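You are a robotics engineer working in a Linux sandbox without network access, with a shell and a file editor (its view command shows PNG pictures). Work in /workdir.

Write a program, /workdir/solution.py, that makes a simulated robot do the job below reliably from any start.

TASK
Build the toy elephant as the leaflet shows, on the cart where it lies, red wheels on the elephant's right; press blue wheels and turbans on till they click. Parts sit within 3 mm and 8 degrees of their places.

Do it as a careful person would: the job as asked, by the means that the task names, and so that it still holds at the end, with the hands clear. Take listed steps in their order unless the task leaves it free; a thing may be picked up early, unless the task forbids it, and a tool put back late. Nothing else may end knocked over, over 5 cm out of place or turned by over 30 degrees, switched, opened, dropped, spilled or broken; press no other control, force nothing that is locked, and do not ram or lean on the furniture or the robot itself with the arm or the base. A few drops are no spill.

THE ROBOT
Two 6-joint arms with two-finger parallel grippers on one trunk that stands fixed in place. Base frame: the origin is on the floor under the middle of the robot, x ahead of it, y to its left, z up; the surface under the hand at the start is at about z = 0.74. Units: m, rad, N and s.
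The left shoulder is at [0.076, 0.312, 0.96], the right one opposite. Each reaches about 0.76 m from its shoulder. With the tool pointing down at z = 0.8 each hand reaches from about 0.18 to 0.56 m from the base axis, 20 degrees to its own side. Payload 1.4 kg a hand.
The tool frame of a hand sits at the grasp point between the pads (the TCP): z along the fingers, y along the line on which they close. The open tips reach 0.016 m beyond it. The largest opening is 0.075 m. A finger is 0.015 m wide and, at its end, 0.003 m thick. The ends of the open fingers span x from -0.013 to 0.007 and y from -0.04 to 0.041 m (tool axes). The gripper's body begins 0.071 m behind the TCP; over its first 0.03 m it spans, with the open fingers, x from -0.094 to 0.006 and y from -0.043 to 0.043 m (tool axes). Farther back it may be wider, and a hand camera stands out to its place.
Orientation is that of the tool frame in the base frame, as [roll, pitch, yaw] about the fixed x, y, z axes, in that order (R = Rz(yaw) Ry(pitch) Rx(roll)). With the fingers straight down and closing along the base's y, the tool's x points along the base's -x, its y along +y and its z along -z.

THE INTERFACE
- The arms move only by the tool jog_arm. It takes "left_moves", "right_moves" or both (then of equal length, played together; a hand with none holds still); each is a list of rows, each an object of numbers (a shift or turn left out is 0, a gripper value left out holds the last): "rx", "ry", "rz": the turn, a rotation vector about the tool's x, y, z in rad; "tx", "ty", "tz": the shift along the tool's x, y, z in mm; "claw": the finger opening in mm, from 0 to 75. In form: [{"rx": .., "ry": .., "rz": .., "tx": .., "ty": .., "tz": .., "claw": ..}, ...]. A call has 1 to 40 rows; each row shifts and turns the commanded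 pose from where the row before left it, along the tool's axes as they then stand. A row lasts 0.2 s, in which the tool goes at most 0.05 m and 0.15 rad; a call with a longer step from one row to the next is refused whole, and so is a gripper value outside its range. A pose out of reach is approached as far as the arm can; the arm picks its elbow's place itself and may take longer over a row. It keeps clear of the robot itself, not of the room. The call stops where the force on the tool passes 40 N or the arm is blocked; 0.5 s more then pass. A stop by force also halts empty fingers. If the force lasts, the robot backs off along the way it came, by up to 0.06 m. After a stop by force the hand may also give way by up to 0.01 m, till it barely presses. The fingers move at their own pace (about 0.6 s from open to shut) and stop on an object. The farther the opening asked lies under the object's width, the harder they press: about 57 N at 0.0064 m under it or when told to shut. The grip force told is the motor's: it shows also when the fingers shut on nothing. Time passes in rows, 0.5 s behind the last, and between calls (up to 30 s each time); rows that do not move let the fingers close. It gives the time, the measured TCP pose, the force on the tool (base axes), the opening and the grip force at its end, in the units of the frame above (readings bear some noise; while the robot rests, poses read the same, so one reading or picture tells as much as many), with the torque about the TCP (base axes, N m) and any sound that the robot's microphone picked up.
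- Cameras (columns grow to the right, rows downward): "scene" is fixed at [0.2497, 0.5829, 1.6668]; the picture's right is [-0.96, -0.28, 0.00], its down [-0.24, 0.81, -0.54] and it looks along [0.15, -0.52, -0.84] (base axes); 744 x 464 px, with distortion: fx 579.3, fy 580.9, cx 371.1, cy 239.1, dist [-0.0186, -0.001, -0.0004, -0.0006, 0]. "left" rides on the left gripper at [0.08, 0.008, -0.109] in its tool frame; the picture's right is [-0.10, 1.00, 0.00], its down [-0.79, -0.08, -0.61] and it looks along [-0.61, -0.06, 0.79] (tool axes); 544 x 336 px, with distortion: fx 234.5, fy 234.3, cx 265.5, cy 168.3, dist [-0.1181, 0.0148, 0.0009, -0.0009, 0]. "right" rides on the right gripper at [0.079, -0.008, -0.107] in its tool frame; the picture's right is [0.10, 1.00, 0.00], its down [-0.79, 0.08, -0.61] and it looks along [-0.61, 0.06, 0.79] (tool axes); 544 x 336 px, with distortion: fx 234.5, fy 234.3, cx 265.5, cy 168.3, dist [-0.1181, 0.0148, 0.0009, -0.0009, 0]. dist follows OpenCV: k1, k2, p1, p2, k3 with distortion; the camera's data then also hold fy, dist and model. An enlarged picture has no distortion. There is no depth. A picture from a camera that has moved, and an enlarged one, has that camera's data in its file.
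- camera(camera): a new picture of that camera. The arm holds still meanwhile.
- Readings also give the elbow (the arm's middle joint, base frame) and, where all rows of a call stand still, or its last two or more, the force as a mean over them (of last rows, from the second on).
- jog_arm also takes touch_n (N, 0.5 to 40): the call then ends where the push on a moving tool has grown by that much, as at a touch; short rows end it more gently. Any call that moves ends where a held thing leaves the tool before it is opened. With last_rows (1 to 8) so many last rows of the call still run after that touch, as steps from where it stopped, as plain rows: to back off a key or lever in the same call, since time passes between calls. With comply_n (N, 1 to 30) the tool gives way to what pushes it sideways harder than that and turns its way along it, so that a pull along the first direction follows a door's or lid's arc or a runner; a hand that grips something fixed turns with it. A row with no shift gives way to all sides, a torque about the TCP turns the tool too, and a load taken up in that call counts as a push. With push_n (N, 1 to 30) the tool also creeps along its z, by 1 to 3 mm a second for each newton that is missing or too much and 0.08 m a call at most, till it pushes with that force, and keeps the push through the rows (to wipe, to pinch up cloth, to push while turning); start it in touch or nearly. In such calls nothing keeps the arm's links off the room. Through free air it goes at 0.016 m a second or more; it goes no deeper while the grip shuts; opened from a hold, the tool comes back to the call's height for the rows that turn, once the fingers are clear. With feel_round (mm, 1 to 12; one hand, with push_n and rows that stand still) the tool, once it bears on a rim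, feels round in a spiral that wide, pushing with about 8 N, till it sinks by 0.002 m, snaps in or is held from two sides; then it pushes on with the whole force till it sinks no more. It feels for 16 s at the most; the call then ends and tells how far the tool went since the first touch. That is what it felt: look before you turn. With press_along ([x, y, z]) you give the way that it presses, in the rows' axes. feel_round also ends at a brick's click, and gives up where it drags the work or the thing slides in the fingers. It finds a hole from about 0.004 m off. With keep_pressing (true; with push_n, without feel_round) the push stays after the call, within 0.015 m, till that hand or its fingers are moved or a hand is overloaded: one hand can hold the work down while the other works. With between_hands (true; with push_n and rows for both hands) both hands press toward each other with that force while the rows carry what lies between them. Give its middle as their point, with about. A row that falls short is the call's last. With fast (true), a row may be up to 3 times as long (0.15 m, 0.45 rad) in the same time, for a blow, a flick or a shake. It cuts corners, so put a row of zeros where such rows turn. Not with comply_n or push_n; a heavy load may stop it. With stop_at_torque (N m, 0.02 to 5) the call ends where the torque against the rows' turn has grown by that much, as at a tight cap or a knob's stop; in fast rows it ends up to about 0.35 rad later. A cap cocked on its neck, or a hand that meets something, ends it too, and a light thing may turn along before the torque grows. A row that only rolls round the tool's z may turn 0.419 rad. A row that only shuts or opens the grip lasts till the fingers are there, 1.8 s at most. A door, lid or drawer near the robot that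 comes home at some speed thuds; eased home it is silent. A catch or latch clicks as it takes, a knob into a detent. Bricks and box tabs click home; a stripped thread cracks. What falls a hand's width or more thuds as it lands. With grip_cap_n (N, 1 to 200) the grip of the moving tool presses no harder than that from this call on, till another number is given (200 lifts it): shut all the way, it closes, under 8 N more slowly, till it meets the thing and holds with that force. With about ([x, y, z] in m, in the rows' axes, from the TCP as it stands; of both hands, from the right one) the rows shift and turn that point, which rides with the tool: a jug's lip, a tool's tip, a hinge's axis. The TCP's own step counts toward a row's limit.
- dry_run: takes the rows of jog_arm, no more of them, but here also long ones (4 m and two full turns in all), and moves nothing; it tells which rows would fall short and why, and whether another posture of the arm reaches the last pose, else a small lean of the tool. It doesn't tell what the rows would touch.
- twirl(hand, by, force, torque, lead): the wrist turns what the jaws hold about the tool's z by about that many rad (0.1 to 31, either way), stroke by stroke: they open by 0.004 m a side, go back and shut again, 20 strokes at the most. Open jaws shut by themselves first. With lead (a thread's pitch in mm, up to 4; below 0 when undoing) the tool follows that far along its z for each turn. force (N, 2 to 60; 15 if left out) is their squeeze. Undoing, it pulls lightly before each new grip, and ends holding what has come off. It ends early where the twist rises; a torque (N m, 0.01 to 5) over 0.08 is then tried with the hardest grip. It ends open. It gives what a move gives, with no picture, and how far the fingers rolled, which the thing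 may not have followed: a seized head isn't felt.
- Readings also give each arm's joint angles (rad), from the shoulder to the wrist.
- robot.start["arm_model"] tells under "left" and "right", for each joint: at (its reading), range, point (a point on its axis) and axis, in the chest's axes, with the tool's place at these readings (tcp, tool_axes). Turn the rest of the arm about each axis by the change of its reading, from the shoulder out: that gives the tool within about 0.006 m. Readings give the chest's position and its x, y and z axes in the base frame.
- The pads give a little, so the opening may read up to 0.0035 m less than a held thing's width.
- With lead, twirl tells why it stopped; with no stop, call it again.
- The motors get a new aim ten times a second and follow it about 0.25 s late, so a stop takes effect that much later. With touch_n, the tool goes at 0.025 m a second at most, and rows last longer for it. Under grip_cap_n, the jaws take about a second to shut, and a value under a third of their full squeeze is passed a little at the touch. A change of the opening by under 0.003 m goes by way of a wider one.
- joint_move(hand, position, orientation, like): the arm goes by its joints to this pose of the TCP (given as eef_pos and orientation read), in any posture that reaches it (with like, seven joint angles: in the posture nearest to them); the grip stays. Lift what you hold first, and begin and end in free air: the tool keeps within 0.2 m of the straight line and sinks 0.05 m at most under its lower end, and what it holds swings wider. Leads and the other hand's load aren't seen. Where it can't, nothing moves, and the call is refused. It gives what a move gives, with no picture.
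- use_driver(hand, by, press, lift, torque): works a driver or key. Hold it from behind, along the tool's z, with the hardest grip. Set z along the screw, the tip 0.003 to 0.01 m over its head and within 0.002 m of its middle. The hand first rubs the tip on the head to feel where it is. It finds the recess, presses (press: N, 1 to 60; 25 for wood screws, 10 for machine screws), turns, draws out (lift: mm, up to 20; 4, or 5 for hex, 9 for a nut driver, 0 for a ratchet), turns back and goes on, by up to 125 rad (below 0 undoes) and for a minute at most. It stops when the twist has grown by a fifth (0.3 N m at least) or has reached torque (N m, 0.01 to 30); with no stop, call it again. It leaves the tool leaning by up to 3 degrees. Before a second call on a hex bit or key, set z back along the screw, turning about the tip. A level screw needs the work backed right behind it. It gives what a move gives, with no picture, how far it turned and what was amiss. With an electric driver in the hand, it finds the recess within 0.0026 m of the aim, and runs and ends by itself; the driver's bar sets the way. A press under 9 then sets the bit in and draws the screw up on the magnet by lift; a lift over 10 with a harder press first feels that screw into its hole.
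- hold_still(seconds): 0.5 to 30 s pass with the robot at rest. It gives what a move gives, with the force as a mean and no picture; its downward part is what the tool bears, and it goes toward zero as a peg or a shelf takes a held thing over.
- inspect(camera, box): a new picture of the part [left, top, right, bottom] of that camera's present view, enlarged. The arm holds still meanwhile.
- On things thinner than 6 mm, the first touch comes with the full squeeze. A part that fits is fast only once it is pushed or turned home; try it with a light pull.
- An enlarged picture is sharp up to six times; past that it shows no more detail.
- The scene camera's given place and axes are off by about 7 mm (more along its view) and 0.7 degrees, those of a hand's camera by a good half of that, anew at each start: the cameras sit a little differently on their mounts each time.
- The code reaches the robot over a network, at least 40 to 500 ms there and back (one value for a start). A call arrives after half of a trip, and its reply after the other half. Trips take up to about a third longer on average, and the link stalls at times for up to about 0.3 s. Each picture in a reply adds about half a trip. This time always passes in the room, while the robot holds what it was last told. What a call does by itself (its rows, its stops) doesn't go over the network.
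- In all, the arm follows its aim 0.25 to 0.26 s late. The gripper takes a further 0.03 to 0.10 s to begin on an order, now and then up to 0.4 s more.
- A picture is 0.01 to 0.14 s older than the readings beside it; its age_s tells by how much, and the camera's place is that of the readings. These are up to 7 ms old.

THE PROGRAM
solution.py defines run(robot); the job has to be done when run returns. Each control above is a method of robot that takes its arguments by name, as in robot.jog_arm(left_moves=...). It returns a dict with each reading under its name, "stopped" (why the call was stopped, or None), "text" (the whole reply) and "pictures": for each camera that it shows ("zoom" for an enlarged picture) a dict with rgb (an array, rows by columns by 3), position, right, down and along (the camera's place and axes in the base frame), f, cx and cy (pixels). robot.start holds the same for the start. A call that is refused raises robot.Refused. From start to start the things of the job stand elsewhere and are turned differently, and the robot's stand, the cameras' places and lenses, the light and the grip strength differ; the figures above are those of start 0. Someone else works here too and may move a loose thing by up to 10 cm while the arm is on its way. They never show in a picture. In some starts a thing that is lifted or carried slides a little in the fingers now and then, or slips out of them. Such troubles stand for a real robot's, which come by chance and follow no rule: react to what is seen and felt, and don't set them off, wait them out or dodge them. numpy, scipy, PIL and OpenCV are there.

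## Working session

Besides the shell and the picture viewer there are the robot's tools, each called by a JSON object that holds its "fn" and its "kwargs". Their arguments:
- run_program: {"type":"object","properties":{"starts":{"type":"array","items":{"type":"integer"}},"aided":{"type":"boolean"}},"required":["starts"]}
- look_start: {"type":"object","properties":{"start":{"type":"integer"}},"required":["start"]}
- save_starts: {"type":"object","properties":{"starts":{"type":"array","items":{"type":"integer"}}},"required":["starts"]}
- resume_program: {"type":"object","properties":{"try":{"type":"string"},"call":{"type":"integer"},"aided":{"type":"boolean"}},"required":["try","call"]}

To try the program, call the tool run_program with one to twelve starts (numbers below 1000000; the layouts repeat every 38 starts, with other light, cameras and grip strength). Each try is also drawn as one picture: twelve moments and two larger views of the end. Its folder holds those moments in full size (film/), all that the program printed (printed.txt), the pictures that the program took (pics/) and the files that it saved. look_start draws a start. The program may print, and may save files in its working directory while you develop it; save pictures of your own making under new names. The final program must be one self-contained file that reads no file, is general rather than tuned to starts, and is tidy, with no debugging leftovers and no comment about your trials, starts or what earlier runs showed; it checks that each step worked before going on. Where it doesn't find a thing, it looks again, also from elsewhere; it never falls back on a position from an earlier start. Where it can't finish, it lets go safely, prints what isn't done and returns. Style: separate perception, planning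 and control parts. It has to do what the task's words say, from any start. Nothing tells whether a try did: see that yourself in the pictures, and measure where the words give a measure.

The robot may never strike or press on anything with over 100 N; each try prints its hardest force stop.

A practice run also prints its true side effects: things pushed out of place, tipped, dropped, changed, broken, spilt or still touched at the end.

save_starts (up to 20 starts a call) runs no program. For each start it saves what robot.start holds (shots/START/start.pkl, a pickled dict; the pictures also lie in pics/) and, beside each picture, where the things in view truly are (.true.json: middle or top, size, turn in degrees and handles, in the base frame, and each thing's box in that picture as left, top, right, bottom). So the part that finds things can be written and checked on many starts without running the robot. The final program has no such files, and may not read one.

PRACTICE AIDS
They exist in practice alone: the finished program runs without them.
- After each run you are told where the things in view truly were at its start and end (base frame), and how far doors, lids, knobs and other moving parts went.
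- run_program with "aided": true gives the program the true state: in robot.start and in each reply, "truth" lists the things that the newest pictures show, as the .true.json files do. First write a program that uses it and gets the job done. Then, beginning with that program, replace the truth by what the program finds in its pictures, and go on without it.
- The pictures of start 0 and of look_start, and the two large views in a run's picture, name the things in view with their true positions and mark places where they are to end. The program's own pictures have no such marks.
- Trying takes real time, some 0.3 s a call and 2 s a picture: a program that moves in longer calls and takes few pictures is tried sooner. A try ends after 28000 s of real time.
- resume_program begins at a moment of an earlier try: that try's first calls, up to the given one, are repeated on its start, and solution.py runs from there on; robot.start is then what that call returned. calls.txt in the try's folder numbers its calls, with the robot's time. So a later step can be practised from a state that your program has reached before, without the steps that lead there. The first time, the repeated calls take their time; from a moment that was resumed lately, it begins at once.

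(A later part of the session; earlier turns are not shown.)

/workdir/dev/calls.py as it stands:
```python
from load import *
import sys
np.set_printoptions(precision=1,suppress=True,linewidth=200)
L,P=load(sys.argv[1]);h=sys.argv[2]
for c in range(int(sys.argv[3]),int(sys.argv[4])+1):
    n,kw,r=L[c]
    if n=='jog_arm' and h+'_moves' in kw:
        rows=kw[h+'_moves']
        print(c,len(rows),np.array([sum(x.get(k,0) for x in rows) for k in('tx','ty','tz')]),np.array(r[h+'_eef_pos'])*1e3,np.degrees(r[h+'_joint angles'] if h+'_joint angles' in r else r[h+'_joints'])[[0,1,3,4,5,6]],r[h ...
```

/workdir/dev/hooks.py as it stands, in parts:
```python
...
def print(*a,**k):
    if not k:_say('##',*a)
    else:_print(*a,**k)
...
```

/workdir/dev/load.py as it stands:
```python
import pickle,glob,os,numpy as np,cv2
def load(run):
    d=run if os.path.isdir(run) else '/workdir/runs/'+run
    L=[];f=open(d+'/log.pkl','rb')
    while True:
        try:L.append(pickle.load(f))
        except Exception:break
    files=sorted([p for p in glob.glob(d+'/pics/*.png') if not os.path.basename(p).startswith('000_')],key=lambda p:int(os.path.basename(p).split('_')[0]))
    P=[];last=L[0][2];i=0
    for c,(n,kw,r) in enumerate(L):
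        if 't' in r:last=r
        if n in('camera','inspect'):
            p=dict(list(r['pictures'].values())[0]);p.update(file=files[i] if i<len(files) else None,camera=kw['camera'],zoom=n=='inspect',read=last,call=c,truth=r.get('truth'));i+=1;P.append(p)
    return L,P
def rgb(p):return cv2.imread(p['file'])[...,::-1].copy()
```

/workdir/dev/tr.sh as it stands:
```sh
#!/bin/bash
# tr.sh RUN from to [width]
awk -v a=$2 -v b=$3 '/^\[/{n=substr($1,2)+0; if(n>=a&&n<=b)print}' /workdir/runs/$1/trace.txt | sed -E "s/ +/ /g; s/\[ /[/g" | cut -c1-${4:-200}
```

{"fn": "run_program", "kwargs": {"starts": [152,153,154,156,157,159,161,163,166,168,169,171], "aided": true}}

```text
start 152: the program ran to its end; ended at 2363 s after 1496 calls; force stops 0; side effects: none; picture: runs/031_start152/film.png
truly, at the start (base frame, m): red wheel with axle middle [0.318, 0.28, 0.768], turned -69.0 degrees; red wheel with axle middle [0.398, 0.28, 0.768], turned -69.0 degrees; wooden elephant middle [0.558, 0.37, 0.791], turned 152.0 degrees; elephant ears middle [0.533, -0.107, 0.77], turned -90.0 degrees; red saddle middle [0.486, 0.2, 0.76], turned -45.0 degrees; yellow seat middle [0.367, 0.424, 0.751], turned 17.0 degrees; toy parasol middle [0.494, -0.017, 0.776], turned -89.0 degrees; blue rider middle [0.598, -0.087, 0.764], turned 144.0 degrees; green guard middle [0.268, -0.143, 0.762], turned 41.0 degrees; blue rider middle [0.376, 0.009, 0.764], turned -62.0 degrees; green guard middle [0.259, -0.208, 0.762], turned -109.0 degrees; blue wheel middle [0.318, -0.07, 0.768], turned -180.0 degrees; blue wheel middle [0.398, -0.07, 0.768], turned -180.0 degrees; orange turban middle [0.599, -0.033, 0.748], turned 129.0 degrees; orange turban middle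 [0.309, 0.019, 0.748], turned -41.0 degrees; gilt spire middle [0.273, -0.48, 0.76], turned -90.0 degrees
truly, at the end (base frame, m): 
[1068] ## Setback at the rear turban: STAGED 76
[1221] ## Setback at the front turban: the front turban doesn't go home
[1266] ## Setback at the front turban: the turban isn't where it was
[1358] ## Setback at the front turban: the front turban doesn't go home
[1477] ## Setback at the front turban: the front turban doesn't go home
[1496] ## Stopped, since the front turban doesn't go home. Not done: front turban, parasol, rear guard, front guard.

start 153: the program ran to its end; ended at 1615 s after 707 calls; force stops 0; side effects: none; picture: runs/031_start153/film.png
truly, at the start (base frame, m): red wheel with axle middle [0.368, 0.33, 0.768], turned -69.0 degrees; red wheel with axle middle [0.448, 0.33, 0.768], turned -69.0 degrees; wooden elephant middle [0.589, 0.4, 0.791], turned -37.0 degrees; elephant ears middle [0.583, -0.057, 0.77], turned -90.0 degrees; red saddle middle [0.318, 0.423, 0.76], turned 153.0 degrees; yellow seat middle [0.293, 0.333, 0.751], turned 140.0 degrees; toy parasol middle [0.616, -0.18, 0.776], turned 106.0 degrees; blue rider middle [0.364, 0.012, 0.764], turned -29.0 degrees; green guard middle [0.282, -0.195, 0.762], turned -131.0 degrees; blue rider middle [0.678, 0.088, 0.764], turned -47.0 degrees; green guard middle [0.505, -0.142, 0.762], turned -95.0 degrees; blue wheel middle [0.368, -0.02, 0.768], turned 180.0 degrees; blue wheel middle [0.448, -0.02, 0.768], turned 180.0 degrees; orange turban middle [0.472, -0.092, 0.748], turned 94.0 degrees; orange turban middle [0.459, -0.175, 0.748], turned -64.0 degrees; gilt spire middle [0.323, -0.43, 0.76], turned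 -90.0 degrees
truly, at the end (base frame, m): red wheel with axle middle [0.563, 0.128, 0.767], turned 0.0 degrees; red wheel with axle middle [0.403, 0.128, 0.767], turned 0.0 degrees; wooden elephant middle [0.617, 0.372, 0.812], turned -87.0 degrees; elephant ears middle [0.583, -0.057, 0.77], turned -90.0 degrees; red saddle middle [0.318, 0.423, 0.76], turned 153.0 degrees; yellow seat middle [0.293, 0.333, 0.751], turned 140.0 degrees; toy parasol middle [0.616, -0.18, 0.776], turned 106.0 degrees; blue rider middle [0.364, 0.012, 0.764], turned -29.0 degrees; green guard middle [0.282, -0.195, 0.762], turned -131.0 degrees; blue rider middle [0.678, 0.088, 0.764], turned -47.0 degrees; green guard middle [0.505, -0.142, 0.762], turned -95.0 degrees; blue wheel middle [0.403, 0.09, 0.767], turned 0.0 degrees; blue wheel middle [0.563, 0.09, 0.767], turned 0.0 degrees; orange turban middle [0.472, -0.092, 0.748], turned 94.0 degrees; orange turban middle [0.459, -0.175, 0.748], turned -64.0 degrees; gilt spire middle [0.323, -0.43, 0.76], turned -90.0 degrees
[335] ## Setback at the elephant: STAGED 80
[427] ## Setback at the elephant: no way to do it was found
[519] ## Setback at the elephant: no way to do it was found
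[612] ## Setback at the elephant: no way to do it was found
[704] ## Setback at the elephant: no way to do it was found
[707] ## Stopped, since no way to do it was found. Not done: elephant, ears, saddle, seat, rear rider, front rider, rear turban, front turban, parasol, rear guard, front guard.

start 154: the program ran to its end; ended at 742 s after 524 calls; force stops 0; side effects: none; picture: runs/031_start154/film.png
truly, at the start (base frame, m): red wheel with axle middle [0.318, 0.28, 0.768], turned -69.0 degrees; red wheel with axle middle [0.398, 0.28, 0.768], turned -69.0 degrees; wooden elephant middle [0.515, 0.194, 0.791], turned 9.0 degrees; elephant ears middle [0.533, -0.107, 0.77], turned -90.0 degrees; red saddle middle [0.516, 0.263, 0.76], turned -164.0 degrees; yellow seat middle [0.477, 0.362, 0.751], turned 8.0 degrees; toy parasol middle [0.301, -0.26, 0.776], turned -78.0 degrees; blue rider middle [0.608, -0.122, 0.764], turned -34.0 degrees; green guard middle [0.702, -0.174, 0.762], turned -12.0 degrees; blue rider middle [0.46, -0.066, 0.764], turned 164.0 degrees; green guard middle [0.455, -0.279, 0.762], turned 107.0 degrees; blue wheel middle [0.318, -0.07, 0.768], turned 180.0 degrees; blue wheel middle [0.398, -0.07, 0.768], turned 180.0 degrees; orange turban middle [0.423, -0.216, 0.748], turned -55.0 degrees; orange turban middle [0.628, -0.225, 0.748], turned 72.0 degrees; pine toy cart middle [0.433, 0.08, 0.776], turned 180.0 degrees
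truly, at the end (base frame, m): red wheel with axle middle [0.353, 0.079, 0.767], turned 180.0 degrees; red wheel with axle middle [0.513, 0.078, 0.767], turned 180.0 degrees; wooden elephant middle [0.411, 0.08, 0.839], turned 180.0 degrees; elephant ears middle [0.608, -0.032, 0.743], turned -70.0 degrees; red saddle middle [0.516, 0.263, 0.76], turned -164.0 degrees; yellow seat middle [0.477, 0.362, 0.751], turned 8.0 degrees; toy parasol middle [0.301, -0.26, 0.776], turned -78.0 degrees; blue rider middle [0.608, -0.122, 0.764], turned -34.0 degrees; green guard middle [0.702, -0.174, 0.762], turned -12.0 degrees; blue rider middle [0.46, -0.066, 0.764], turned 164.0 degrees; green guard middle [0.455, -0.279, 0.762], turned 107.0 degrees; blue wheel middle [0.513, 0.04, 0.767], turned 180.0 degrees; blue wheel middle [0.353, 0.041, 0.767], turned 180.0 degrees; orange turban middle [0.423, -0.216, 0.748], turned -55.0 degrees; orange turban middle [0.628, -0.225, 0.748], turned 72.0 degrees; gilt spire middle [0.273, -0.48, 0.76], turned -90.0 degrees
[392] ## Setback at the ears: STAGED 47
[425] ## Setback at the ears: the hand doesn't get to its pose
[456] ## Setback at the ears: stopped in row 3 (left hand): the held thing left the tool; the commanded pose is now the measured one
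[491] ## Setback at the ears: stopped in row 2 (left hand): the held thing left the tool; the commanded pose is now the measured one
[520] ## Setback at the ears: stopped in row 4 (left hand): the held thing left the tool; the commanded pose is now the measured one
[524] ## Stopped, since stopped in row 4 (left hand): the held thing left the tool; the commanded pose is now the measured one. Not done: ears, saddle, seat, rear rider, front rider, rear turban, front turban, parasol, rear guard, front guard.

start 156: the program ran to its end; ended at 1252 s after 641 calls; force stops 0; side effects: none; picture: runs/031_start156/film.png
truly, at the start (base frame, m): red wheel with axle middle [0.418, 0.33, 0.768], turned -69.0 degrees; red wheel with axle middle [0.498, 0.33, 0.768], turned -69.0 degrees; wooden elephant middle [0.627, 0.306, 0.791], turned -98.0 degrees; elephant ears middle [0.633, -0.057, 0.77], turned -90.0 degrees; red saddle middle [0.706, 0.375, 0.76], turned 94.0 degrees; yellow seat middle [0.473, 0.456, 0.751], turned 163.0 degrees; toy parasol middle [0.478, -0.138, 0.776], turned -104.0 degrees; blue rider middle [0.652, 0.028, 0.764], turned -98.0 degrees; green guard middle [0.341, 0.02, 0.762], turned -161.0 degrees; blue rider middle [0.35, -0.21, 0.764], turned -150.0 degrees; green guard middle [0.524, 0.029, 0.762], turned 73.0 degrees; blue wheel middle [0.418, -0.02, 0.768], turned 180.0 degrees; blue wheel middle [0.498, -0.02, 0.768], turned 180.0 degrees; orange turban middle [0.423, 0.185, 0.748], turned -142.0 degrees; orange turban middle [0.347, 0.106, 0.748], turned 5.0 degrees; pine toy cart middle [0.533, 0.13, 0.776], turned 180.0 degrees
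truly, at the end (base frame, m): red wheel with axle middle [0.452, 0.13, 0.767], turned -180.0 degrees; red wheel with axle middle [0.612, 0.129, 0.767], turned 0.0 degrees; wooden elephant middle [0.51, 0.13, 0.839], turned 180.0 degrees; elephant ears middle [0.482, 0.13, 0.866], turned -90.0 degrees; red saddle middle [0.68, 0.363, 0.76], turned 0.0 degrees; yellow seat middle [0.473, 0.456, 0.751], turned 163.0 degrees; toy parasol middle [0.362, -0.076, 0.776], turned 48.0 degrees; blue rider middle [0.652, 0.028, 0.764], turned -98.0 degrees; green guard middle [0.341, 0.02, 0.762], turned -161.0 degrees; blue rider middle [0.35, -0.21, 0.764], turned -150.0 degrees; green guard middle [0.376, -0.144, 0.762], turned 44.0 degrees; blue wheel middle [0.452, 0.092, 0.767], turned 0.0 degrees; orange turban middle [0.423, 0.185, 0.748], turned -142.0 degrees; orange turban middle [0.347, 0.106, 0.748], turned 5.0 degrees; gilt spire middle [0.373, -0.43, 0.76], turned -90.0 degrees; green altar block middle [0.383, -0.57, 0.753], turned -86.0 degrees
[539] ## Setback at the saddle: STAGED 80
[567] ## Setback at the saddle: the fingers don't close on the saddle as they should
[590] ## Setback at the saddle: the fingers don't close on the saddle as they should
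[612] ## Setback at the saddle: the fingers don't close on the saddle as they should
[637] ## Setback at the saddle: the fingers don't close on the saddle as they should
[641] ## Stopped, since the fingers don't close on the saddle as they should. Not done: saddle, seat, rear rider, front rider, rear turban, front turban, parasol, rear guard, front guard.

start 157: the program ran to its end; ended at 794 s after 367 calls; force stops 0; side effects: toy cart was pushed out of place; picture: runs/031_start157/film.png
truly, at the start (base frame, m): red wheel with axle middle [0.318, 0.23, 0.768], turned -69.0 degrees; red wheel with axle middle [0.398, 0.23, 0.768], turned -69.0 degrees; wooden elephant middle [0.528, 0.266, 0.791], turned -7.0 degrees; elephant ears middle [0.533, -0.157, 0.77], turned -90.0 degrees; red saddle middle [0.235, 0.416, 0.76], turned 54.0 degrees; yellow seat middle [0.33, 0.365, 0.751], turned 4.0 degrees; toy parasol middle [0.577, -0.286, 0.776], turned 70.0 degrees; blue rider middle [0.579, -0.069, 0.764], turned -154.0 degrees; green guard middle [0.363, -0.228, 0.762], turned -144.0 degrees; blue rider middle [0.476, -0.164, 0.764], turned 13.0 degrees; green guard middle [0.247, -0.307, 0.762], turned 100.0 degrees; blue wheel middle [0.318, -0.12, 0.768], turned 180.0 degrees; blue wheel middle [0.398, -0.12, 0.768], turned 180.0 degrees; orange turban middle [0.506, -0.013, 0.748], turned -134.0 degrees; orange turban middle [0.313, -0.233, 0.748], turned 13.0 degrees; pine toy cart middle [0.433, 0.03, 0.776], turned 180.0 degrees
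truly, at the end (base frame, m): red wheel with axle middle [0.319, 0.23, 0.768], turned -11.0 degrees; red wheel with axle middle [0.34, 0.099, 0.755], turned 96.0 degrees; wooden elephant middle [0.528, 0.266, 0.791], turned -7.0 degrees; elephant ears middle [0.533, -0.159, 0.77], turned -90.0 degrees; red saddle middle [0.235, 0.416, 0.76], turned 54.0 degrees; yellow seat middle [0.33, 0.365, 0.751], turned 4.0 degrees; toy parasol middle [0.577, -0.286, 0.776], turned 70.0 degrees; blue rider middle [0.538, -0.008, 0.749], turned -64.0 degrees; green guard middle [0.363, -0.228, 0.762], turned -144.0 degrees; blue rider middle [0.476, -0.164, 0.764], turned 13.0 degrees; green guard middle [0.247, -0.307, 0.762], turned 100.0 degrees; blue wheel middle [0.318, -0.12, 0.768], turned 180.0 degrees; blue wheel middle [0.398, -0.12, 0.768], turned 180.0 degrees; orange turban middle [0.313, -0.233, 0.748], turned 13.0 degrees; gilt spire middle [0.273, -0.53, 0.76], turned -90.0 degrees; orange roof tier middle [0.348, -0.493, 0.748], turned -89.0 degrees
[110] ## Setback at the rear axle: the arm fell short
[232] ## Setback at the front axle: the hand doesn't get to its pose
[272] ## Setback at the front axle: the hand doesn't get to its pose
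[308] ## Setback at the front axle: the hand doesn't get to its pose
[350] ## Setback at the front axle: the hand doesn't get to its pose
[367] ## Stopped, since the hand doesn't get to its pose. Not done: front axle, rear axle, front blue wheel, rear blue wheel, elephant, ears, saddle, seat, rear rider, front rider, rear turban, front turban, parasol, rear guard, front guard.

start 159: the program ran to its end; ended at 1123 s after 593 calls; force stops 0; side effects: none; picture: runs/031_start159/film.png
truly, at the start (base frame, m): red wheel with axle middle [0.368, 0.18, 0.768], turned -69.0 degrees; red wheel with axle middle [0.448, 0.18, 0.768], turned -69.0 degrees; wooden elephant middle [0.663, 0.221, 0.791], turned 6.0 degrees; elephant ears middle [0.583, -0.207, 0.77], turned -90.0 degrees; red saddle middle [0.342, 0.068, 0.76], turned -123.0 degrees; yellow seat middle [0.321, 0.287, 0.751], turned 16.0 degrees; toy parasol middle [0.342, -0.312, 0.776], turned 20.0 degrees; blue rider middle [0.29, -0.078, 0.764], turned -37.0 degrees; green guard middle [0.537, -0.153, 0.762], turned 175.0 degrees; blue rider middle [0.506, -0.275, 0.764], turned -139.0 degrees; green guard middle [0.533, -0.215, 0.762], turned 159.0 degrees; blue wheel middle [0.368, -0.17, 0.768], turned 180.0 degrees; blue wheel middle [0.448, -0.17, 0.768], turned 180.0 degrees; orange turban middle [0.56, -0.09, 0.748], turned 121.0 degrees; orange turban middle [0.342, -0.388, 0.748], turned 2.0 degrees; pine toy cart middle [0.483, -0.02, 0.776], turned 180.0 degrees
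truly, at the end (base frame, m): red wheel with axle middle [0.403, -0.021, 0.767], turned 0.0 degrees; red wheel with axle middle [0.562, -0.022, 0.767], turned 0.0 degrees; wooden elephant middle [0.462, -0.02, 0.839], turned 180.0 degrees; elephant ears middle [0.671, -0.103, 0.743], turned 163.0 degrees; red saddle middle [0.342, 0.068, 0.76], turned -123.0 degrees; yellow seat middle [0.321, 0.287, 0.751], turned 16.0 degrees; toy parasol middle [0.342, -0.312, 0.776], turned 20.0 degrees; blue rider middle [0.29, -0.078, 0.764], turned -37.0 degrees; green guard middle [0.537, -0.153, 0.762], turned 175.0 degrees; blue rider middle [0.312, -0.043, 0.764], turned 11.0 degrees; green guard middle [0.533, -0.215, 0.762], turned 159.0 degrees; blue wheel middle [0.403, -0.059, 0.767], turned 179.0 degrees; blue wheel middle [0.562, -0.06, 0.767], turned 180.0 degrees; orange turban middle [0.313, 0.0, 0.748], turned 135.0 degrees; orange turban middle [0.342, -0.388, 0.748], turned 2.0 degrees; red parcel middle [0.373, 0.565, 0.757], turned -93.0 degrees
[433] ## Setback at the ears: STAGED 48
[476] ## Setback at the ears: stopped in row 2 (right hand): the held thing left the tool; the commanded pose is now the measured one
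[506] ## Setback at the ears: stopped in row 4 (right hand): the held thing left the tool; the commanded pose is now the measured one
[549] ## Setback at the ears: stopped in row 5 (right hand): the held thing left the tool; the commanded pose is now the measured one
[588] ## Setback at the ears: stopped in row 3 (right hand): the held thing left the tool; the commanded pose is now the measured one
[593] ## Stopped, since stopped in row 3 (right hand): the held thing left the tool; the commanded pose is now the measured one. Not done: ears, saddle, seat, rear rider, front rider, rear turban, front turban, parasol, rear guard, front guard.

start 161: the program ran to its end; ended at 2147 s after 1281 calls; force stops 0; side effects: none; picture: runs/031_start161/film.png
truly, at the start (base frame, m): red wheel with axle middle [0.268, 0.28, 0.768], turned -69.0 degrees; red wheel with axle middle [0.348, 0.28, 0.768], turned -69.0 degrees; wooden elephant middle [0.511, 0.308, 0.791], turned -120.0 degrees; elephant ears middle [0.483, -0.107, 0.77], turned -90.0 degrees; red saddle middle [0.514, 0.158, 0.76], turned 89.0 degrees; yellow seat middle [0.19, 0.35, 0.751], turned 85.0 degrees; toy parasol middle [0.492, -0.272, 0.776], turned 44.0 degrees; blue rider middle [0.411, -0.067, 0.764], turned -173.0 degrees; green guard middle [0.283, 0.017, 0.762], turned -33.0 degrees; blue rider middle [0.539, 0.016, 0.764], turned -72.0 degrees; green guard middle [0.411, -0.279, 0.762], turned -161.0 degrees; blue wheel middle [0.268, -0.07, 0.768], turned 180.0 degrees; blue wheel middle [0.348, -0.07, 0.768], turned 180.0 degrees; orange turban middle [0.396, 0.202, 0.748], turned -102.0 degrees; orange turban middle [0.295, -0.231, 0.748], turned -13.0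 degrees; pine toy cart middle [0.383, 0.08, 0.776], turned 180.0 degrees
truly, at the end (base frame, m): red wheel with axle middle [0.462, 0.078, 0.767], turned 179.0 degrees; red wheel with axle middle [0.302, 0.079, 0.767], turned 0.0 degrees; wooden elephant middle [0.361, 0.08, 0.839], turned 179.0 degrees; elephant ears middle [0.333, 0.081, 0.866], turned -91.0 degrees; red saddle middle [0.386, 0.08, 0.862], turned 178.0 degrees; yellow seat middle [0.386, 0.08, 0.893], turned 175.0 degrees; toy parasol middle [0.492, -0.272, 0.776], turned 44.0 degrees; blue rider middle [0.409, 0.078, 0.916], turned 122.0 degrees; green guard middle [0.38, 0.407, 0.762], turned 28.0 degrees; blue rider middle [0.364, 0.081, 0.916], turned -93.0 degrees; green guard middle [0.411, -0.279, 0.762], turned -161.0 degrees; blue wheel middle [0.302, 0.041, 0.767], turned 179.0 degrees; blue wheel middle [0.462, 0.04, 0.767], turned 0.0 degrees; orange turban middle [0.27, -0.012, 0.748], turned -20.0 degrees; orange turban middle [0.295, -0.231, 0.748], turned -13.0 degrees; gilt spire middle [0.223, -0.48, 0.76], turned -90.0 degrees
[840] ## Setback at the rear turban: STAGED 89
[943] ## Setback at the rear turban: the rear turban doesn't go home
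[1054] ## Setback at the rear turban: the rear turban doesn't go home
[1149] ## Setback at the rear turban: the rear turban has shifted in the hand
[1262] ## Setback at the rear turban: the rear turban doesn't go home
[1281] ## Stopped, since the rear turban doesn't go home. Not done: rear turban, front turban, parasol, rear guard, front guard.

start 163: the program ran to its end; ended at 1182 s after 632 calls; force stops 0; side effects: none; picture: runs/031_start163/film.png
truly, at the start (base frame, m): red wheel with axle middle [0.318, 0.28, 0.768], turned -69.0 degrees; red wheel with axle middle [0.398, 0.28, 0.768], turned -69.0 degrees; wooden elephant middle [0.587, 0.361, 0.791], turned 167.0 degrees; elephant ears middle [0.533, -0.107, 0.77], turned -90.0 degrees; red saddle middle [0.465, 0.348, 0.76], turned -86.0 degrees; yellow seat middle [0.264, 0.167, 0.751], turned -87.0 degrees; toy parasol middle [0.344, -0.184, 0.776], turned 180.0 degrees; blue rider middle [0.369, 0.006, 0.764], turned 0.0 degrees; green guard middle [0.392, -0.277, 0.762], turned -56.0 degrees; blue rider middle [0.624, -0.14, 0.764], turned -155.0 degrees; green guard middle [0.486, -0.007, 0.762], turned 6.0 degrees; blue wheel middle [0.318, -0.07, 0.768], turned 180.0 degrees; blue wheel middle [0.398, -0.07, 0.768], turned 180.0 degrees; orange turban middle [0.656, -0.237, 0.748], turned -49.0 degrees; orange turban middle [0.237, -0.2, 0.748], turned -177.0 degrees; pine toy cart middle [0.433, 0.08, 0.776], turned 180.0 degrees
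truly, at the end (base frame, m): red wheel with axle middle [0.352, 0.079, 0.767], turned 0.0 degrees; red wheel with axle middle [0.512, 0.078, 0.767], turned 0.0 degrees; wooden elephant middle [0.411, 0.08, 0.839], turned 180.0 degrees; elephant ears middle [0.632, -0.068, 0.743], turned 154.0 degrees; red saddle middle [0.465, 0.348, 0.76], turned -86.0 degrees; yellow seat middle [0.264, 0.167, 0.751], turned -87.0 degrees; toy parasol middle [0.344, -0.184, 0.776], turned 180.0 degrees; blue rider middle [0.262, 0.003, 0.764], turned -45.0 degrees; green guard middle [0.392, -0.277, 0.762], turned -56.0 degrees; blue rider middle [0.624, -0.14, 0.764], turned -155.0 degrees; green guard middle [0.263, 0.057, 0.762], turned -53.0 degrees; blue wheel middle [0.352, 0.041, 0.767], turned 179.0 degrees; blue wheel middle [0.512, 0.04, 0.767], turned 179.0 degrees; orange turban middle [0.656, -0.237, 0.748], turned -49.0 degrees; orange turban middle [0.237, -0.2, 0.748], turned -177.0 degrees; gilt spire middle [0.273, -0.48, 0.76], turned -90.0 degrees
[530] ## Setback at the ears: STAGED 46
[565] ## Setback at the ears: stopped in row 2 (right hand): the held thing left the tool; the commanded pose is now the measured one
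[587] ## Setback at the ears: the fingers don't close on the ears as they should
[606] ## Setback at the ears: the fingers don't close on the ears as they should
[627] ## Setback at the ears: the ears isn't where it was
[632] ## Stopped, since the ears isn't where it was. Not done: ears, saddle, seat, rear rider, front rider, rear turban, front turban, parasol, rear guard, front guard.

start 166: the program ran to its end; ended at 908 s after 620 calls; force stops 0; side effects: none; picture: runs/031_start166/film.png
truly, at the start (base frame, m): red wheel with axle middle [0.418, 0.28, 0.768], turned -69.0 degrees; red wheel with axle middle [0.498, 0.28, 0.768], turned -69.0 degrees; wooden elephant middle [0.633, 0.398, 0.791], turned 147.0 degrees; elephant ears middle [0.633, -0.107, 0.77], turned -90.0 degrees; red saddle middle [0.329, 0.147, 0.76], turned -90.0 degrees; yellow seat middle [0.342, 0.318, 0.751], turned -109.0 degrees; toy parasol middle [0.621, -0.257, 0.775], turned -160.0 degrees; blue rider middle [0.396, 0.173, 0.764], turned -152.0 degrees; green guard middle [0.345, 0.0, 0.762], turned -143.0 degrees; blue rider middle [0.357, -0.138, 0.764], turned 132.0 degrees; green guard middle [0.593, 0.019, 0.762], turned 160.0 degrees; blue wheel middle [0.418, -0.07, 0.768], turned 180.0 degrees; blue wheel middle [0.498, -0.07, 0.768], turned 180.0 degrees; orange turban middle [0.509, -0.149, 0.748], turned -116.0 degrees; orange turban middle [0.367, -0.278, 0.748], turned -50.0 degrees; jar middle [0.463, 0.555, 0.756], turned -90.0 degrees
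truly, at the end (base frame, m): red wheel with axle middle [0.454, 0.08, 0.767], turned -1.0 degrees; red wheel with axle middle [0.613, 0.078, 0.768], turned 179.0 degrees; wooden elephant middle [0.633, 0.398, 0.791], turned 147.0 degrees; elephant ears middle [0.633, -0.107, 0.77], turned -90.0 degrees; red saddle middle [0.329, 0.147, 0.76], turned -90.0 degrees; toy parasol middle [0.621, -0.257, 0.775], turned -160.0 degrees; blue rider middle [0.396, 0.173, 0.764], turned -152.0 degrees; green guard middle [0.345, 0.0, 0.762], turned -143.0 degrees; blue rider middle [0.357, -0.138, 0.764], turned 132.0 degrees; green guard middle [0.365, 0.044, 0.762], turned 100.0 degrees; blue wheel middle [0.497, -0.071, 0.768], turned 0.0 degrees; blue wheel middle [0.453, 0.042, 0.767], turned 179.0 degrees; orange turban middle [0.491, -0.186, 0.748], turned -117.0 degrees; orange turban middle [0.367, -0.278, 0.748], turned -50.0 degrees; gilt spire middle [0.373, -0.48, 0.76], turned -90.0 degrees; green altar block middle [0.383, -0.62, 0.753], turned -86.0 degrees
[370] ## Setback at the rear blue wheel: STAGED 75
[399] ## Setback at the rear blue wheel: no way to do it was found
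[407] ## Setback at the rear blue wheel: no way to do it was found
[500] ## Setback at the rear blue wheel: the hand doesn't get to its pose
[601] ## Setback at the rear blue wheel: the wheel sits badly in the hand
[620] ## Stopped, since the wheel sits badly in the hand. Not done: rear blue wheel, elephant, ears, saddle, seat, rear rider, front rider, rear turban, front turban, parasol, rear guard, front guard.

start 168: the program ran to its end; ended at 939 s after 575 calls; force stops 0; side effects: none; picture: runs/031_start168/film.png
truly, at the start (base frame, m): red wheel with axle middle [0.268, 0.33, 0.768], turned -69.0 degrees; red wheel with axle middle [0.348, 0.33, 0.768], turned -69.0 degrees; wooden elephant middle [0.51, 0.448, 0.791], turned 79.0 degrees; elephant ears middle [0.483, -0.057, 0.77], turned -90.0 degrees; red saddle middle [0.3, 0.452, 0.76], turned 119.0 degrees; yellow seat middle [0.522, 0.216, 0.751], turned -63.0 degrees; toy parasol middle [0.302, -0.173, 0.776], turned 95.0 degrees; blue rider middle [0.188, 0.089, 0.764], turned 84.0 degrees; green guard middle [0.29, -0.236, 0.762], turned -131.0 degrees; blue rider middle [0.424, -0.138, 0.764], turned -142.0 degrees; green guard middle [0.219, -0.08, 0.762], turned -72.0 degrees; blue wheel middle [0.268, -0.02, 0.768], turned 180.0 degrees; blue wheel middle [0.348, -0.02, 0.768], turned 180.0 degrees; orange turban middle [0.424, 0.027, 0.748], turned 68.0 degrees; orange turban middle [0.272, -0.104, 0.748], turned -161.0 degrees; pine toy cart middle [0.383, 0.13, 0.776], turned 180.0 degrees
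truly, at the end (base frame, m): red wheel with axle middle [0.463, 0.128, 0.767], turned 0.0 degrees; red wheel with axle middle [0.304, 0.128, 0.767], turned 180.0 degrees; wooden elephant middle [0.362, 0.13, 0.839], turned 180.0 degrees; elephant ears middle [0.35, -0.147, 0.743], turned -2.0 degrees; red saddle middle [0.3, 0.452, 0.76], turned 119.0 degrees; yellow seat middle [0.522, 0.216, 0.751], turned -63.0 degrees; toy parasol middle [0.419, 0.306, 0.776], turned 116.0 degrees; blue rider middle [0.188, 0.089, 0.764], turned 84.0 degrees; green guard middle [0.29, -0.236, 0.762], turned -131.0 degrees; blue rider middle [0.395, 0.458, 0.764], turned -143.0 degrees; green guard middle [0.219, -0.08, 0.762], turned -72.0 degrees; blue wheel middle [0.463, 0.09, 0.767], turned 180.0 degrees; blue wheel middle [0.304, 0.09, 0.767], turned 180.0 degrees; orange turban middle [0.424, 0.027, 0.748], turned 68.0 degrees; orange turban middle [0.272, -0.104, 0.748], turned -161.0 degrees; gilt spire middle [0.223, -0.43, 0.76], turned -90.0 degrees
[462] ## Setback at the ears: STAGED 47
[497] ## Setback at the ears: stopped in row 10 (right hand): the held thing left the tool; the commanded pose is now the measured one
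[530] ## Setback at the ears: the fingers don't close on the ears as they should
[549] ## Setback at the ears: the fingers don't close on the ears as they should
[571] ## Setback at the ears: the fingers don't close on the ears as they should
[575] ## Stopped, since the fingers don't close on the ears as they should. Not done: ears, saddle, seat, rear rider, front rider, rear turban, front turban, parasol, rear guard, front guard.

start 169: the program ran to its end; ended at 1985 s after 1009 calls; force stops 0; side effects: none; picture: runs/031_start169/film.png
truly, at the start (base frame, m): red wheel with axle middle [0.418, 0.28, 0.768], turned -69.0 degrees; red wheel with axle middle [0.498, 0.28, 0.768], turned -69.0 degrees; wooden elephant middle [0.656, 0.309, 0.791], turned -92.0 degrees; elephant ears middle [0.633, -0.107, 0.77], turned -90.0 degrees; red saddle middle [0.627, 0.176, 0.76], turned 79.0 degrees; yellow seat middle [0.422, 0.159, 0.751], turned -10.0 degrees; toy parasol middle [0.761, -0.182, 0.776], turned 108.0 degrees; blue rider middle [0.369, -0.019, 0.764], turned 171.0 degrees; green guard middle [0.503, 0.17, 0.762], turned -144.0 degrees; blue rider middle [0.577, -0.096, 0.764], turned 85.0 degrees; green guard middle [0.423, -0.138, 0.762], turned 153.0 degrees; blue wheel middle [0.418, -0.07, 0.768], turned 180.0 degrees; blue wheel middle [0.498, -0.07, 0.768], turned 180.0 degrees; orange turban middle [0.41, -0.234, 0.748], turned 153.0 degrees; orange turban middle [0.423, 0.017, 0.748], turned -108.0 degrees; jar middle [0.463, 0.555, 0.756], turned -90.0 degrees
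truly, at the end (base frame, m): red wheel with axle middle [0.454, 0.078, 0.767], turned -180.0 degrees; red wheel with axle middle [0.614, 0.078, 0.767], turned 0.0 degrees; wooden elephant middle [0.708, 0.284, 0.809], turned 169.0 degrees; elephant ears middle [0.633, -0.107, 0.77], turned -90.0 degrees; red saddle middle [0.516, 0.409, 0.76], turned -180.0 degrees; yellow seat middle [0.404, 0.393, 0.751], turned 0.0 degrees; toy parasol middle [0.761, -0.182, 0.776], turned 108.0 degrees; blue rider middle [0.369, -0.019, 0.764], turned 171.0 degrees; green guard middle [0.503, 0.17, 0.762], turned -144.0 degrees; blue rider middle [0.362, 0.029, 0.764], turned 40.0 degrees; green guard middle [0.423, -0.138, 0.762], turned 153.0 degrees; blue wheel middle [0.613, 0.04, 0.767], turned 180.0 degrees; blue wheel middle [0.454, 0.04, 0.767], turned -180.0 degrees; orange turban middle [0.41, -0.234, 0.748], turned 153.0 degrees; orange turban middle [0.349, 0.049, 0.748], turned -100.0 degrees; gilt spire middle [0.373, -0.48, 0.76], turned -90.0 degrees
[644] ## Setback at the elephant: STAGED 79
[732] ## Setback at the elephant: no way to do it was found
[830] ## Setback at the elephant: no way to do it was found
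[924] ## Setback at the elephant: no way to do it was found
[1006] ## Setback at the elephant: no way to do it was found
[1009] ## Stopped, since no way to do it was found. Not done: elephant, ears, saddle, seat, rear rider, front rider, rear turban, front turban, parasol, rear guard, front guard.

start 171: the program ran to its end; ended at 1077 s after 624 calls; force stops 0; side effects: none; picture: runs/031_start171/film.png
truly, at the start (base frame, m): red wheel with axle middle [0.318, 0.28, 0.768], turned -69.0 degrees; red wheel with axle middle [0.398, 0.28, 0.768], turned -69.0 degrees; wooden elephant middle [0.578, 0.238, 0.791], turned -73.0 degrees; elephant ears middle [0.533, -0.107, 0.77], turned -90.0 degrees; red saddle middle [0.232, 0.337, 0.76], turned 75.0 degrees; yellow seat middle [0.496, 0.214, 0.751], turned 71.0 degrees; toy parasol middle [0.511, -0.286, 0.776], turned 42.0 degrees; blue rider middle [0.25, -0.201, 0.764], turned 161.0 degrees; green guard middle [0.65, -0.203, 0.762], turned 43.0 degrees; blue rider middle [0.57, -0.096, 0.764], turned -47.0 degrees; green guard middle [0.38, -0.178, 0.762], turned -49.0 degrees; blue wheel middle [0.318, -0.07, 0.768], turned 180.0 degrees; blue wheel middle [0.398, -0.07, 0.768], turned 180.0 degrees; orange turban middle [0.254, -0.266, 0.748], turned 12.0 degrees; orange turban middle [0.366, 0.015, 0.748], turned -93.0 degrees; pine toy cart middle [0.433, 0.08, 0.776], turned 180.0 degrees
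truly, at the end (base frame, m): red wheel with axle middle [0.513, 0.078, 0.767], turned 0.0 degrees; wooden elephant middle [0.411, 0.08, 0.839], turned 180.0 degrees; elephant ears middle [0.287, -0.168, 0.743], turned 87.0 degrees; red saddle middle [0.232, 0.337, 0.76], turned 75.0 degrees; yellow seat middle [0.374, 0.407, 0.751], turned -179.0 degrees; toy parasol middle [0.511, -0.286, 0.776], turned 42.0 degrees; blue rider middle [0.25, -0.201, 0.764], turned 161.0 degrees; green guard middle [0.65, -0.203, 0.762], turned 43.0 degrees; blue rider middle [0.57, -0.096, 0.764], turned -47.0 degrees; green guard middle [0.38, -0.178, 0.762], turned -49.0 degrees; blue wheel middle [0.513, 0.04, 0.767], turned 0.0 degrees; blue wheel middle [0.353, 0.04, 0.767], turned 1.0 degrees; orange turban middle [0.254, -0.266, 0.748], turned 12.0 degrees; orange turban middle [0.264, 0.002, 0.748], turned -78.0 degrees; gilt spire middle [0.273, -0.48, 0.76], turned -90.0 degrees; green altar block middle [0.283, -0.62, 0.753], turned -86.0 degrees
[416] ## Setback at the ears: STAGED 47
[459] ## Setback at the ears: stopped in row 2 (left hand): the held thing left the tool; the commanded pose is now the measured one
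[549] ## Setback at the ears: the fingers don't close on the ears as they should
[576] ## Setback at the ears: the ears has slipped
[619] ## Setback at the ears: the ears has slipped
[624] ## Stopped, since the ears has slipped. Not done: ears, saddle, seat, rear rider, front rider, rear turban, front turban, parasol, rear guard, front guard.
```

```bash
cd /workdir; dev/tr.sh 031_start157 98 125 200; cd dev; python calls.py 031_start157 right 100 118 | cut -c1-150; python - <<'E'
from load import *
L,P=load('031_start157')
for i in (109,110,111):print(i,L[i][2]['text'][:420],'\n',str(L[i][1])[:500])
E
```

```text
[100] follow -> turban True r0.92x51 r0.94x21 / r0.93x54 r0.94x21 / r0.94x50 r0.93x20 err[2.8 4.9 0.3] sd[0.15, 0.17, 0.1]
[103] ## Setback at the rear axle: the hand doesn't get to its pose
[107] !! stops so far: 1
[107] !! stopped in row 9 (right hand): the arm was blocked (hand on something outside); the commanded pose is now the measured one
[107] ## Setback at the rear axle: stopped in row 9 (right hand): the arm was blocked (hand on something outside); the commanded pose is now the measured one
[108] !! stops so far: 1
[109] !! stops so far: 1
[109] route -> right [0. 0. 66.] [-0. -0. -0.]
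[110] !! right hand out of reach, approached as far as the arm can: row 4 (row 4: joint 4 at its end (1 is at the shoulder); short by 0.015 m and 0.122 rad)
[110] !! stops so far: 1
[110] ## Setback at the rear axle: the arm fell short
[111] !! stops so far: 1
[111] route -> right [-46.7 0. 46.7] [-0. -0. -0.]
[112] !! the right forearm leant on something, up to 6 N
[112] !! stops so far: 1
[113] !! stops so far: 1
[114] follow -> axle False s0.02x160 / s0.03x160 err[5.8 -42.2 -12.9] sd[0.6, 1.01, 0.61]
[115] !! stops so far: 1
[116] !! stops so far: 1
[116] view -> left True [-162.1 -61.2 175.6]
[119] follow -> axle False s0.02x160 l0.01x59 l0.01x29 / s0.38x160 l0.01x160 l0.02x89 / l0.02x95 s0.03x160 l0.02x44 / l0.01x46 s0.04x160 l0.02x94 err[5.8 -42.2 -12.9] sd[0.6, 1.01, 0.61]
[120] !! stops so far: 1
[121] !! stops so far: 1
[121] view -> right True [-192.5 62.5 151. ]
[124] follow -> axle False r0.00x90 s0.01x160 r0.00x53 / r0.00x104 s0.03x160 r0.00x60 / s0.03x160 r0.00x104 r0.00x60 / r0.00x60 r0.00x104 s0.03x160 err[5.8 -42.2 -12.9] sd[0.6, 1.01, 0.61]
[125] !! stops so far: 1
101 2 [ 2.3  7.3 -1. ] [511.2 -20.2 773.3] [25.1 81.7 19.9 81.8 83.4 99.7] [0.0, -0.6, 0.2] 0.0391 []
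102 2 [-0.3  3.1 -7.2] [522.8 -16.7 787.7] [24.9 82.  16.  82.2 83.3 99.4] [-2.5, -0.4, 1.6] 0.0391 []
103 3 [-2.  -6.3  9.9] [533.2 -11.1 805.2] [24.8 81.2 13.9 81.6 82.8 99.4] [-0.5, -1.0, 8.5] 0.0391 []
104 2 [  7.5  20.  -32.8] [552.8  -4.4 824.7] [24.6 79.9 12.8 78.4 82.7 99.9] [0.6, 0.4, 2.8] 0.0393 []
105 2 [0 0 0] [567.8   3.1 858.5] [ 24.4  77.5  11.4  76.5  82.  100. ] [2.0, -0.9, 8.5] 0.0443 []
106 2 [ 12.3  42.4 -51.7] [587.2  11.6 903.1] [ 24.1  75.1   8.7  73.5  80.9 100.2] [2.3, -0.1, 8.5] 0.0443 []
108 2 [0. 0. 0.] [455.   13.6 751.5] [20.6 88.7 31.6 79.7 40.9 98.1] [7.9, 2.0, -3.6] 0.0433 []
110 18 [ 66.2 -80.6   3.9] [447.3  29.3 812.2] [20.8 85.7 36.5 83.9 23.  89.7] [-0.3, -3.1, 5.2] 0.0435 []
111 2 [0. 0. 0.] [447.1  29.5 812.1] [20.8 85.9 36.1 84.3 22.9 89.6] [-1.0, -3.8, 6.0] 0.0433 []
112 14 [ 28.7 -62.2   6.6] [382.1  36.1 831.6] [24.8 66.9 70.7 67.9 23.2 95.4] [-0.1, 2.4, -0.3] 0.0433 []
113 28 [-153.8 -355.5 -403.8] [ 208.9 -469.8 1015.4] [-41.2  -8.7 104.3  75.4 102.9  10.1] [0.8, 0.0, 0.7] 0.0433 []
115 2 [  6.  -10.3  17.4] [ 197.  -476.8 1000. ] [-47.2 -11.6 109.8  70.3  98.5   6.1] [1.1, -0.1, 0.9] 0.0433 []
109 t: 223.6
left_eef_pos: [-0.0416, 0.5287, 1.0122]
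left_orientation: [3.107, 0.377, -1.253]
left_contact_force: [0.5, 1.0, -0.7]
left_torque: [0.01, -0.02, 0.01]
left_gripper_width: 0.0
left_gripper_force: 44.4
left_joint angles: [-1.972, -0.26, 0.0, 1.927, 1.096, 1.576, -0.079]
left_elbow: [0.0788, 0.2559, 1.215]
right_eef_pos: [0.4671, 0.0185, 0.7713]
right_orientation: [-2.604, -0.759, 1.443]
right_contact_force: [8 
 {'left_moves': [{'tx': -2.2, 'ty': 4.0, 'tz': -3.6, 'rx': -0.007853981633974483, 'ry': -0.011693705988362009, 'rz': -0.009599310885968814}, {'tx': -1.9, 'ty': 4.3, 'tz': -4.9, 'rx': -0.007330382858376184, 'ry': -0.010995574287564275, 'rz': -0.012740903539558606}, {'tx': -3.5, 'ty': 6.8, 'tz': -6.5, 'rx': -0.00942477796076938, 'ry': -0.019024088846738195, 'rz': -0.017627825445142728}, {'tx': -4.5, 'ty': 10.5, 'tz': -9.4, 'rx': -0.014835298641951801, 'ry': -0.026703537555513242, 'rz': -0.027925268
110 t: 226.2
left_eef_pos: [-0.042, 0.5282, 1.0126]
left_orientation: [3.107, 0.381, -1.252]
left_contact_force: [-0.2, 1.2, 0.2]
left_torque: [0.02, 0.01, 0.01]
left_gripper_width: 0.0
left_gripper_force: 43.7
left_joint angles: [-1.974, -0.262, 0.0, 1.927, 1.096, 1.574, -0.079]
left_elbow: [0.0789, 0.2552, 1.2149]
right_eef_pos: [0.4473, 0.0293, 0.8122]
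right_orientation: [-2.248, -0.977, 1.136]
right_contact_force: [- 
 {'right_moves': [{'tx': 6.7, 'ty': -12.6, 'tz': 6.1, 'rx': 0.06963863715457375, 'ry': 0.09564404300928926, 'rz': 0.027401669256310976}, {'tx': 5.7, 'ty': -12.3, 'tz': 7.5, 'rx': 0.06946410422937431, 'ry': 0.09564404300928926, 'rz': 0.027227136331111543}, {'tx': 4.6, 'ty': -11.8, 'tz': 8.9, 'rx': 0.06963863715457375, 'ry': 0.09564404300928926, 'rz': 0.027401669256310976}, {'tx': 3.4, 'ty': -11.3, 'tz': 10.0, 'rx': 0.06963863715457375, 'ry': 0.09564404300928926, 'rz': 0.027227136331111543}, {'tx':
111 t: 227.5
left_eef_pos: [-0.0415, 0.5284, 1.0122]
left_orientation: [3.107, 0.379, -1.253]
left_contact_force: [-0.1, 0.2, 1.5]
left_torque: [-0.05, -0.03, 0.01]
left_gripper_width: 0.0
left_gripper_force: 43.9
left_joint angles: [-1.972, -0.262, 0.0, 1.927, 1.094, 1.576, -0.077]
left_elbow: [0.0789, 0.2552, 1.2149]
right_eef_pos: [0.4471, 0.0295, 0.8121]
right_orientation: [-2.243, -0.977, 1.133]
right_contact_force: 
 {'left_moves': [{'tx': 0.3, 'ty': -0.8, 'tz': 1.2, 'rx': 0.005061454830783556, 'ry': -0.00017453292519943296, 'rz': -0.0024434609527920616}, {'tx': -0.0, 'ty': 0.0, 'tz': 0.0, 'rx': -0.0, 'ry': 0.0, 'rz': -0.0}], 'right_moves': [{'tx': -0.0, 'ty': 0.0, 'tz': 0.0, 'rx': 0.0, 'ry': 0.0, 'rz': 0.0}, {'tx': -0.0, 'ty': 0.0, 'tz': 0.0, 'rx': 0.0, 'ry': 0.0, 'rz': 0.0}]}
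```

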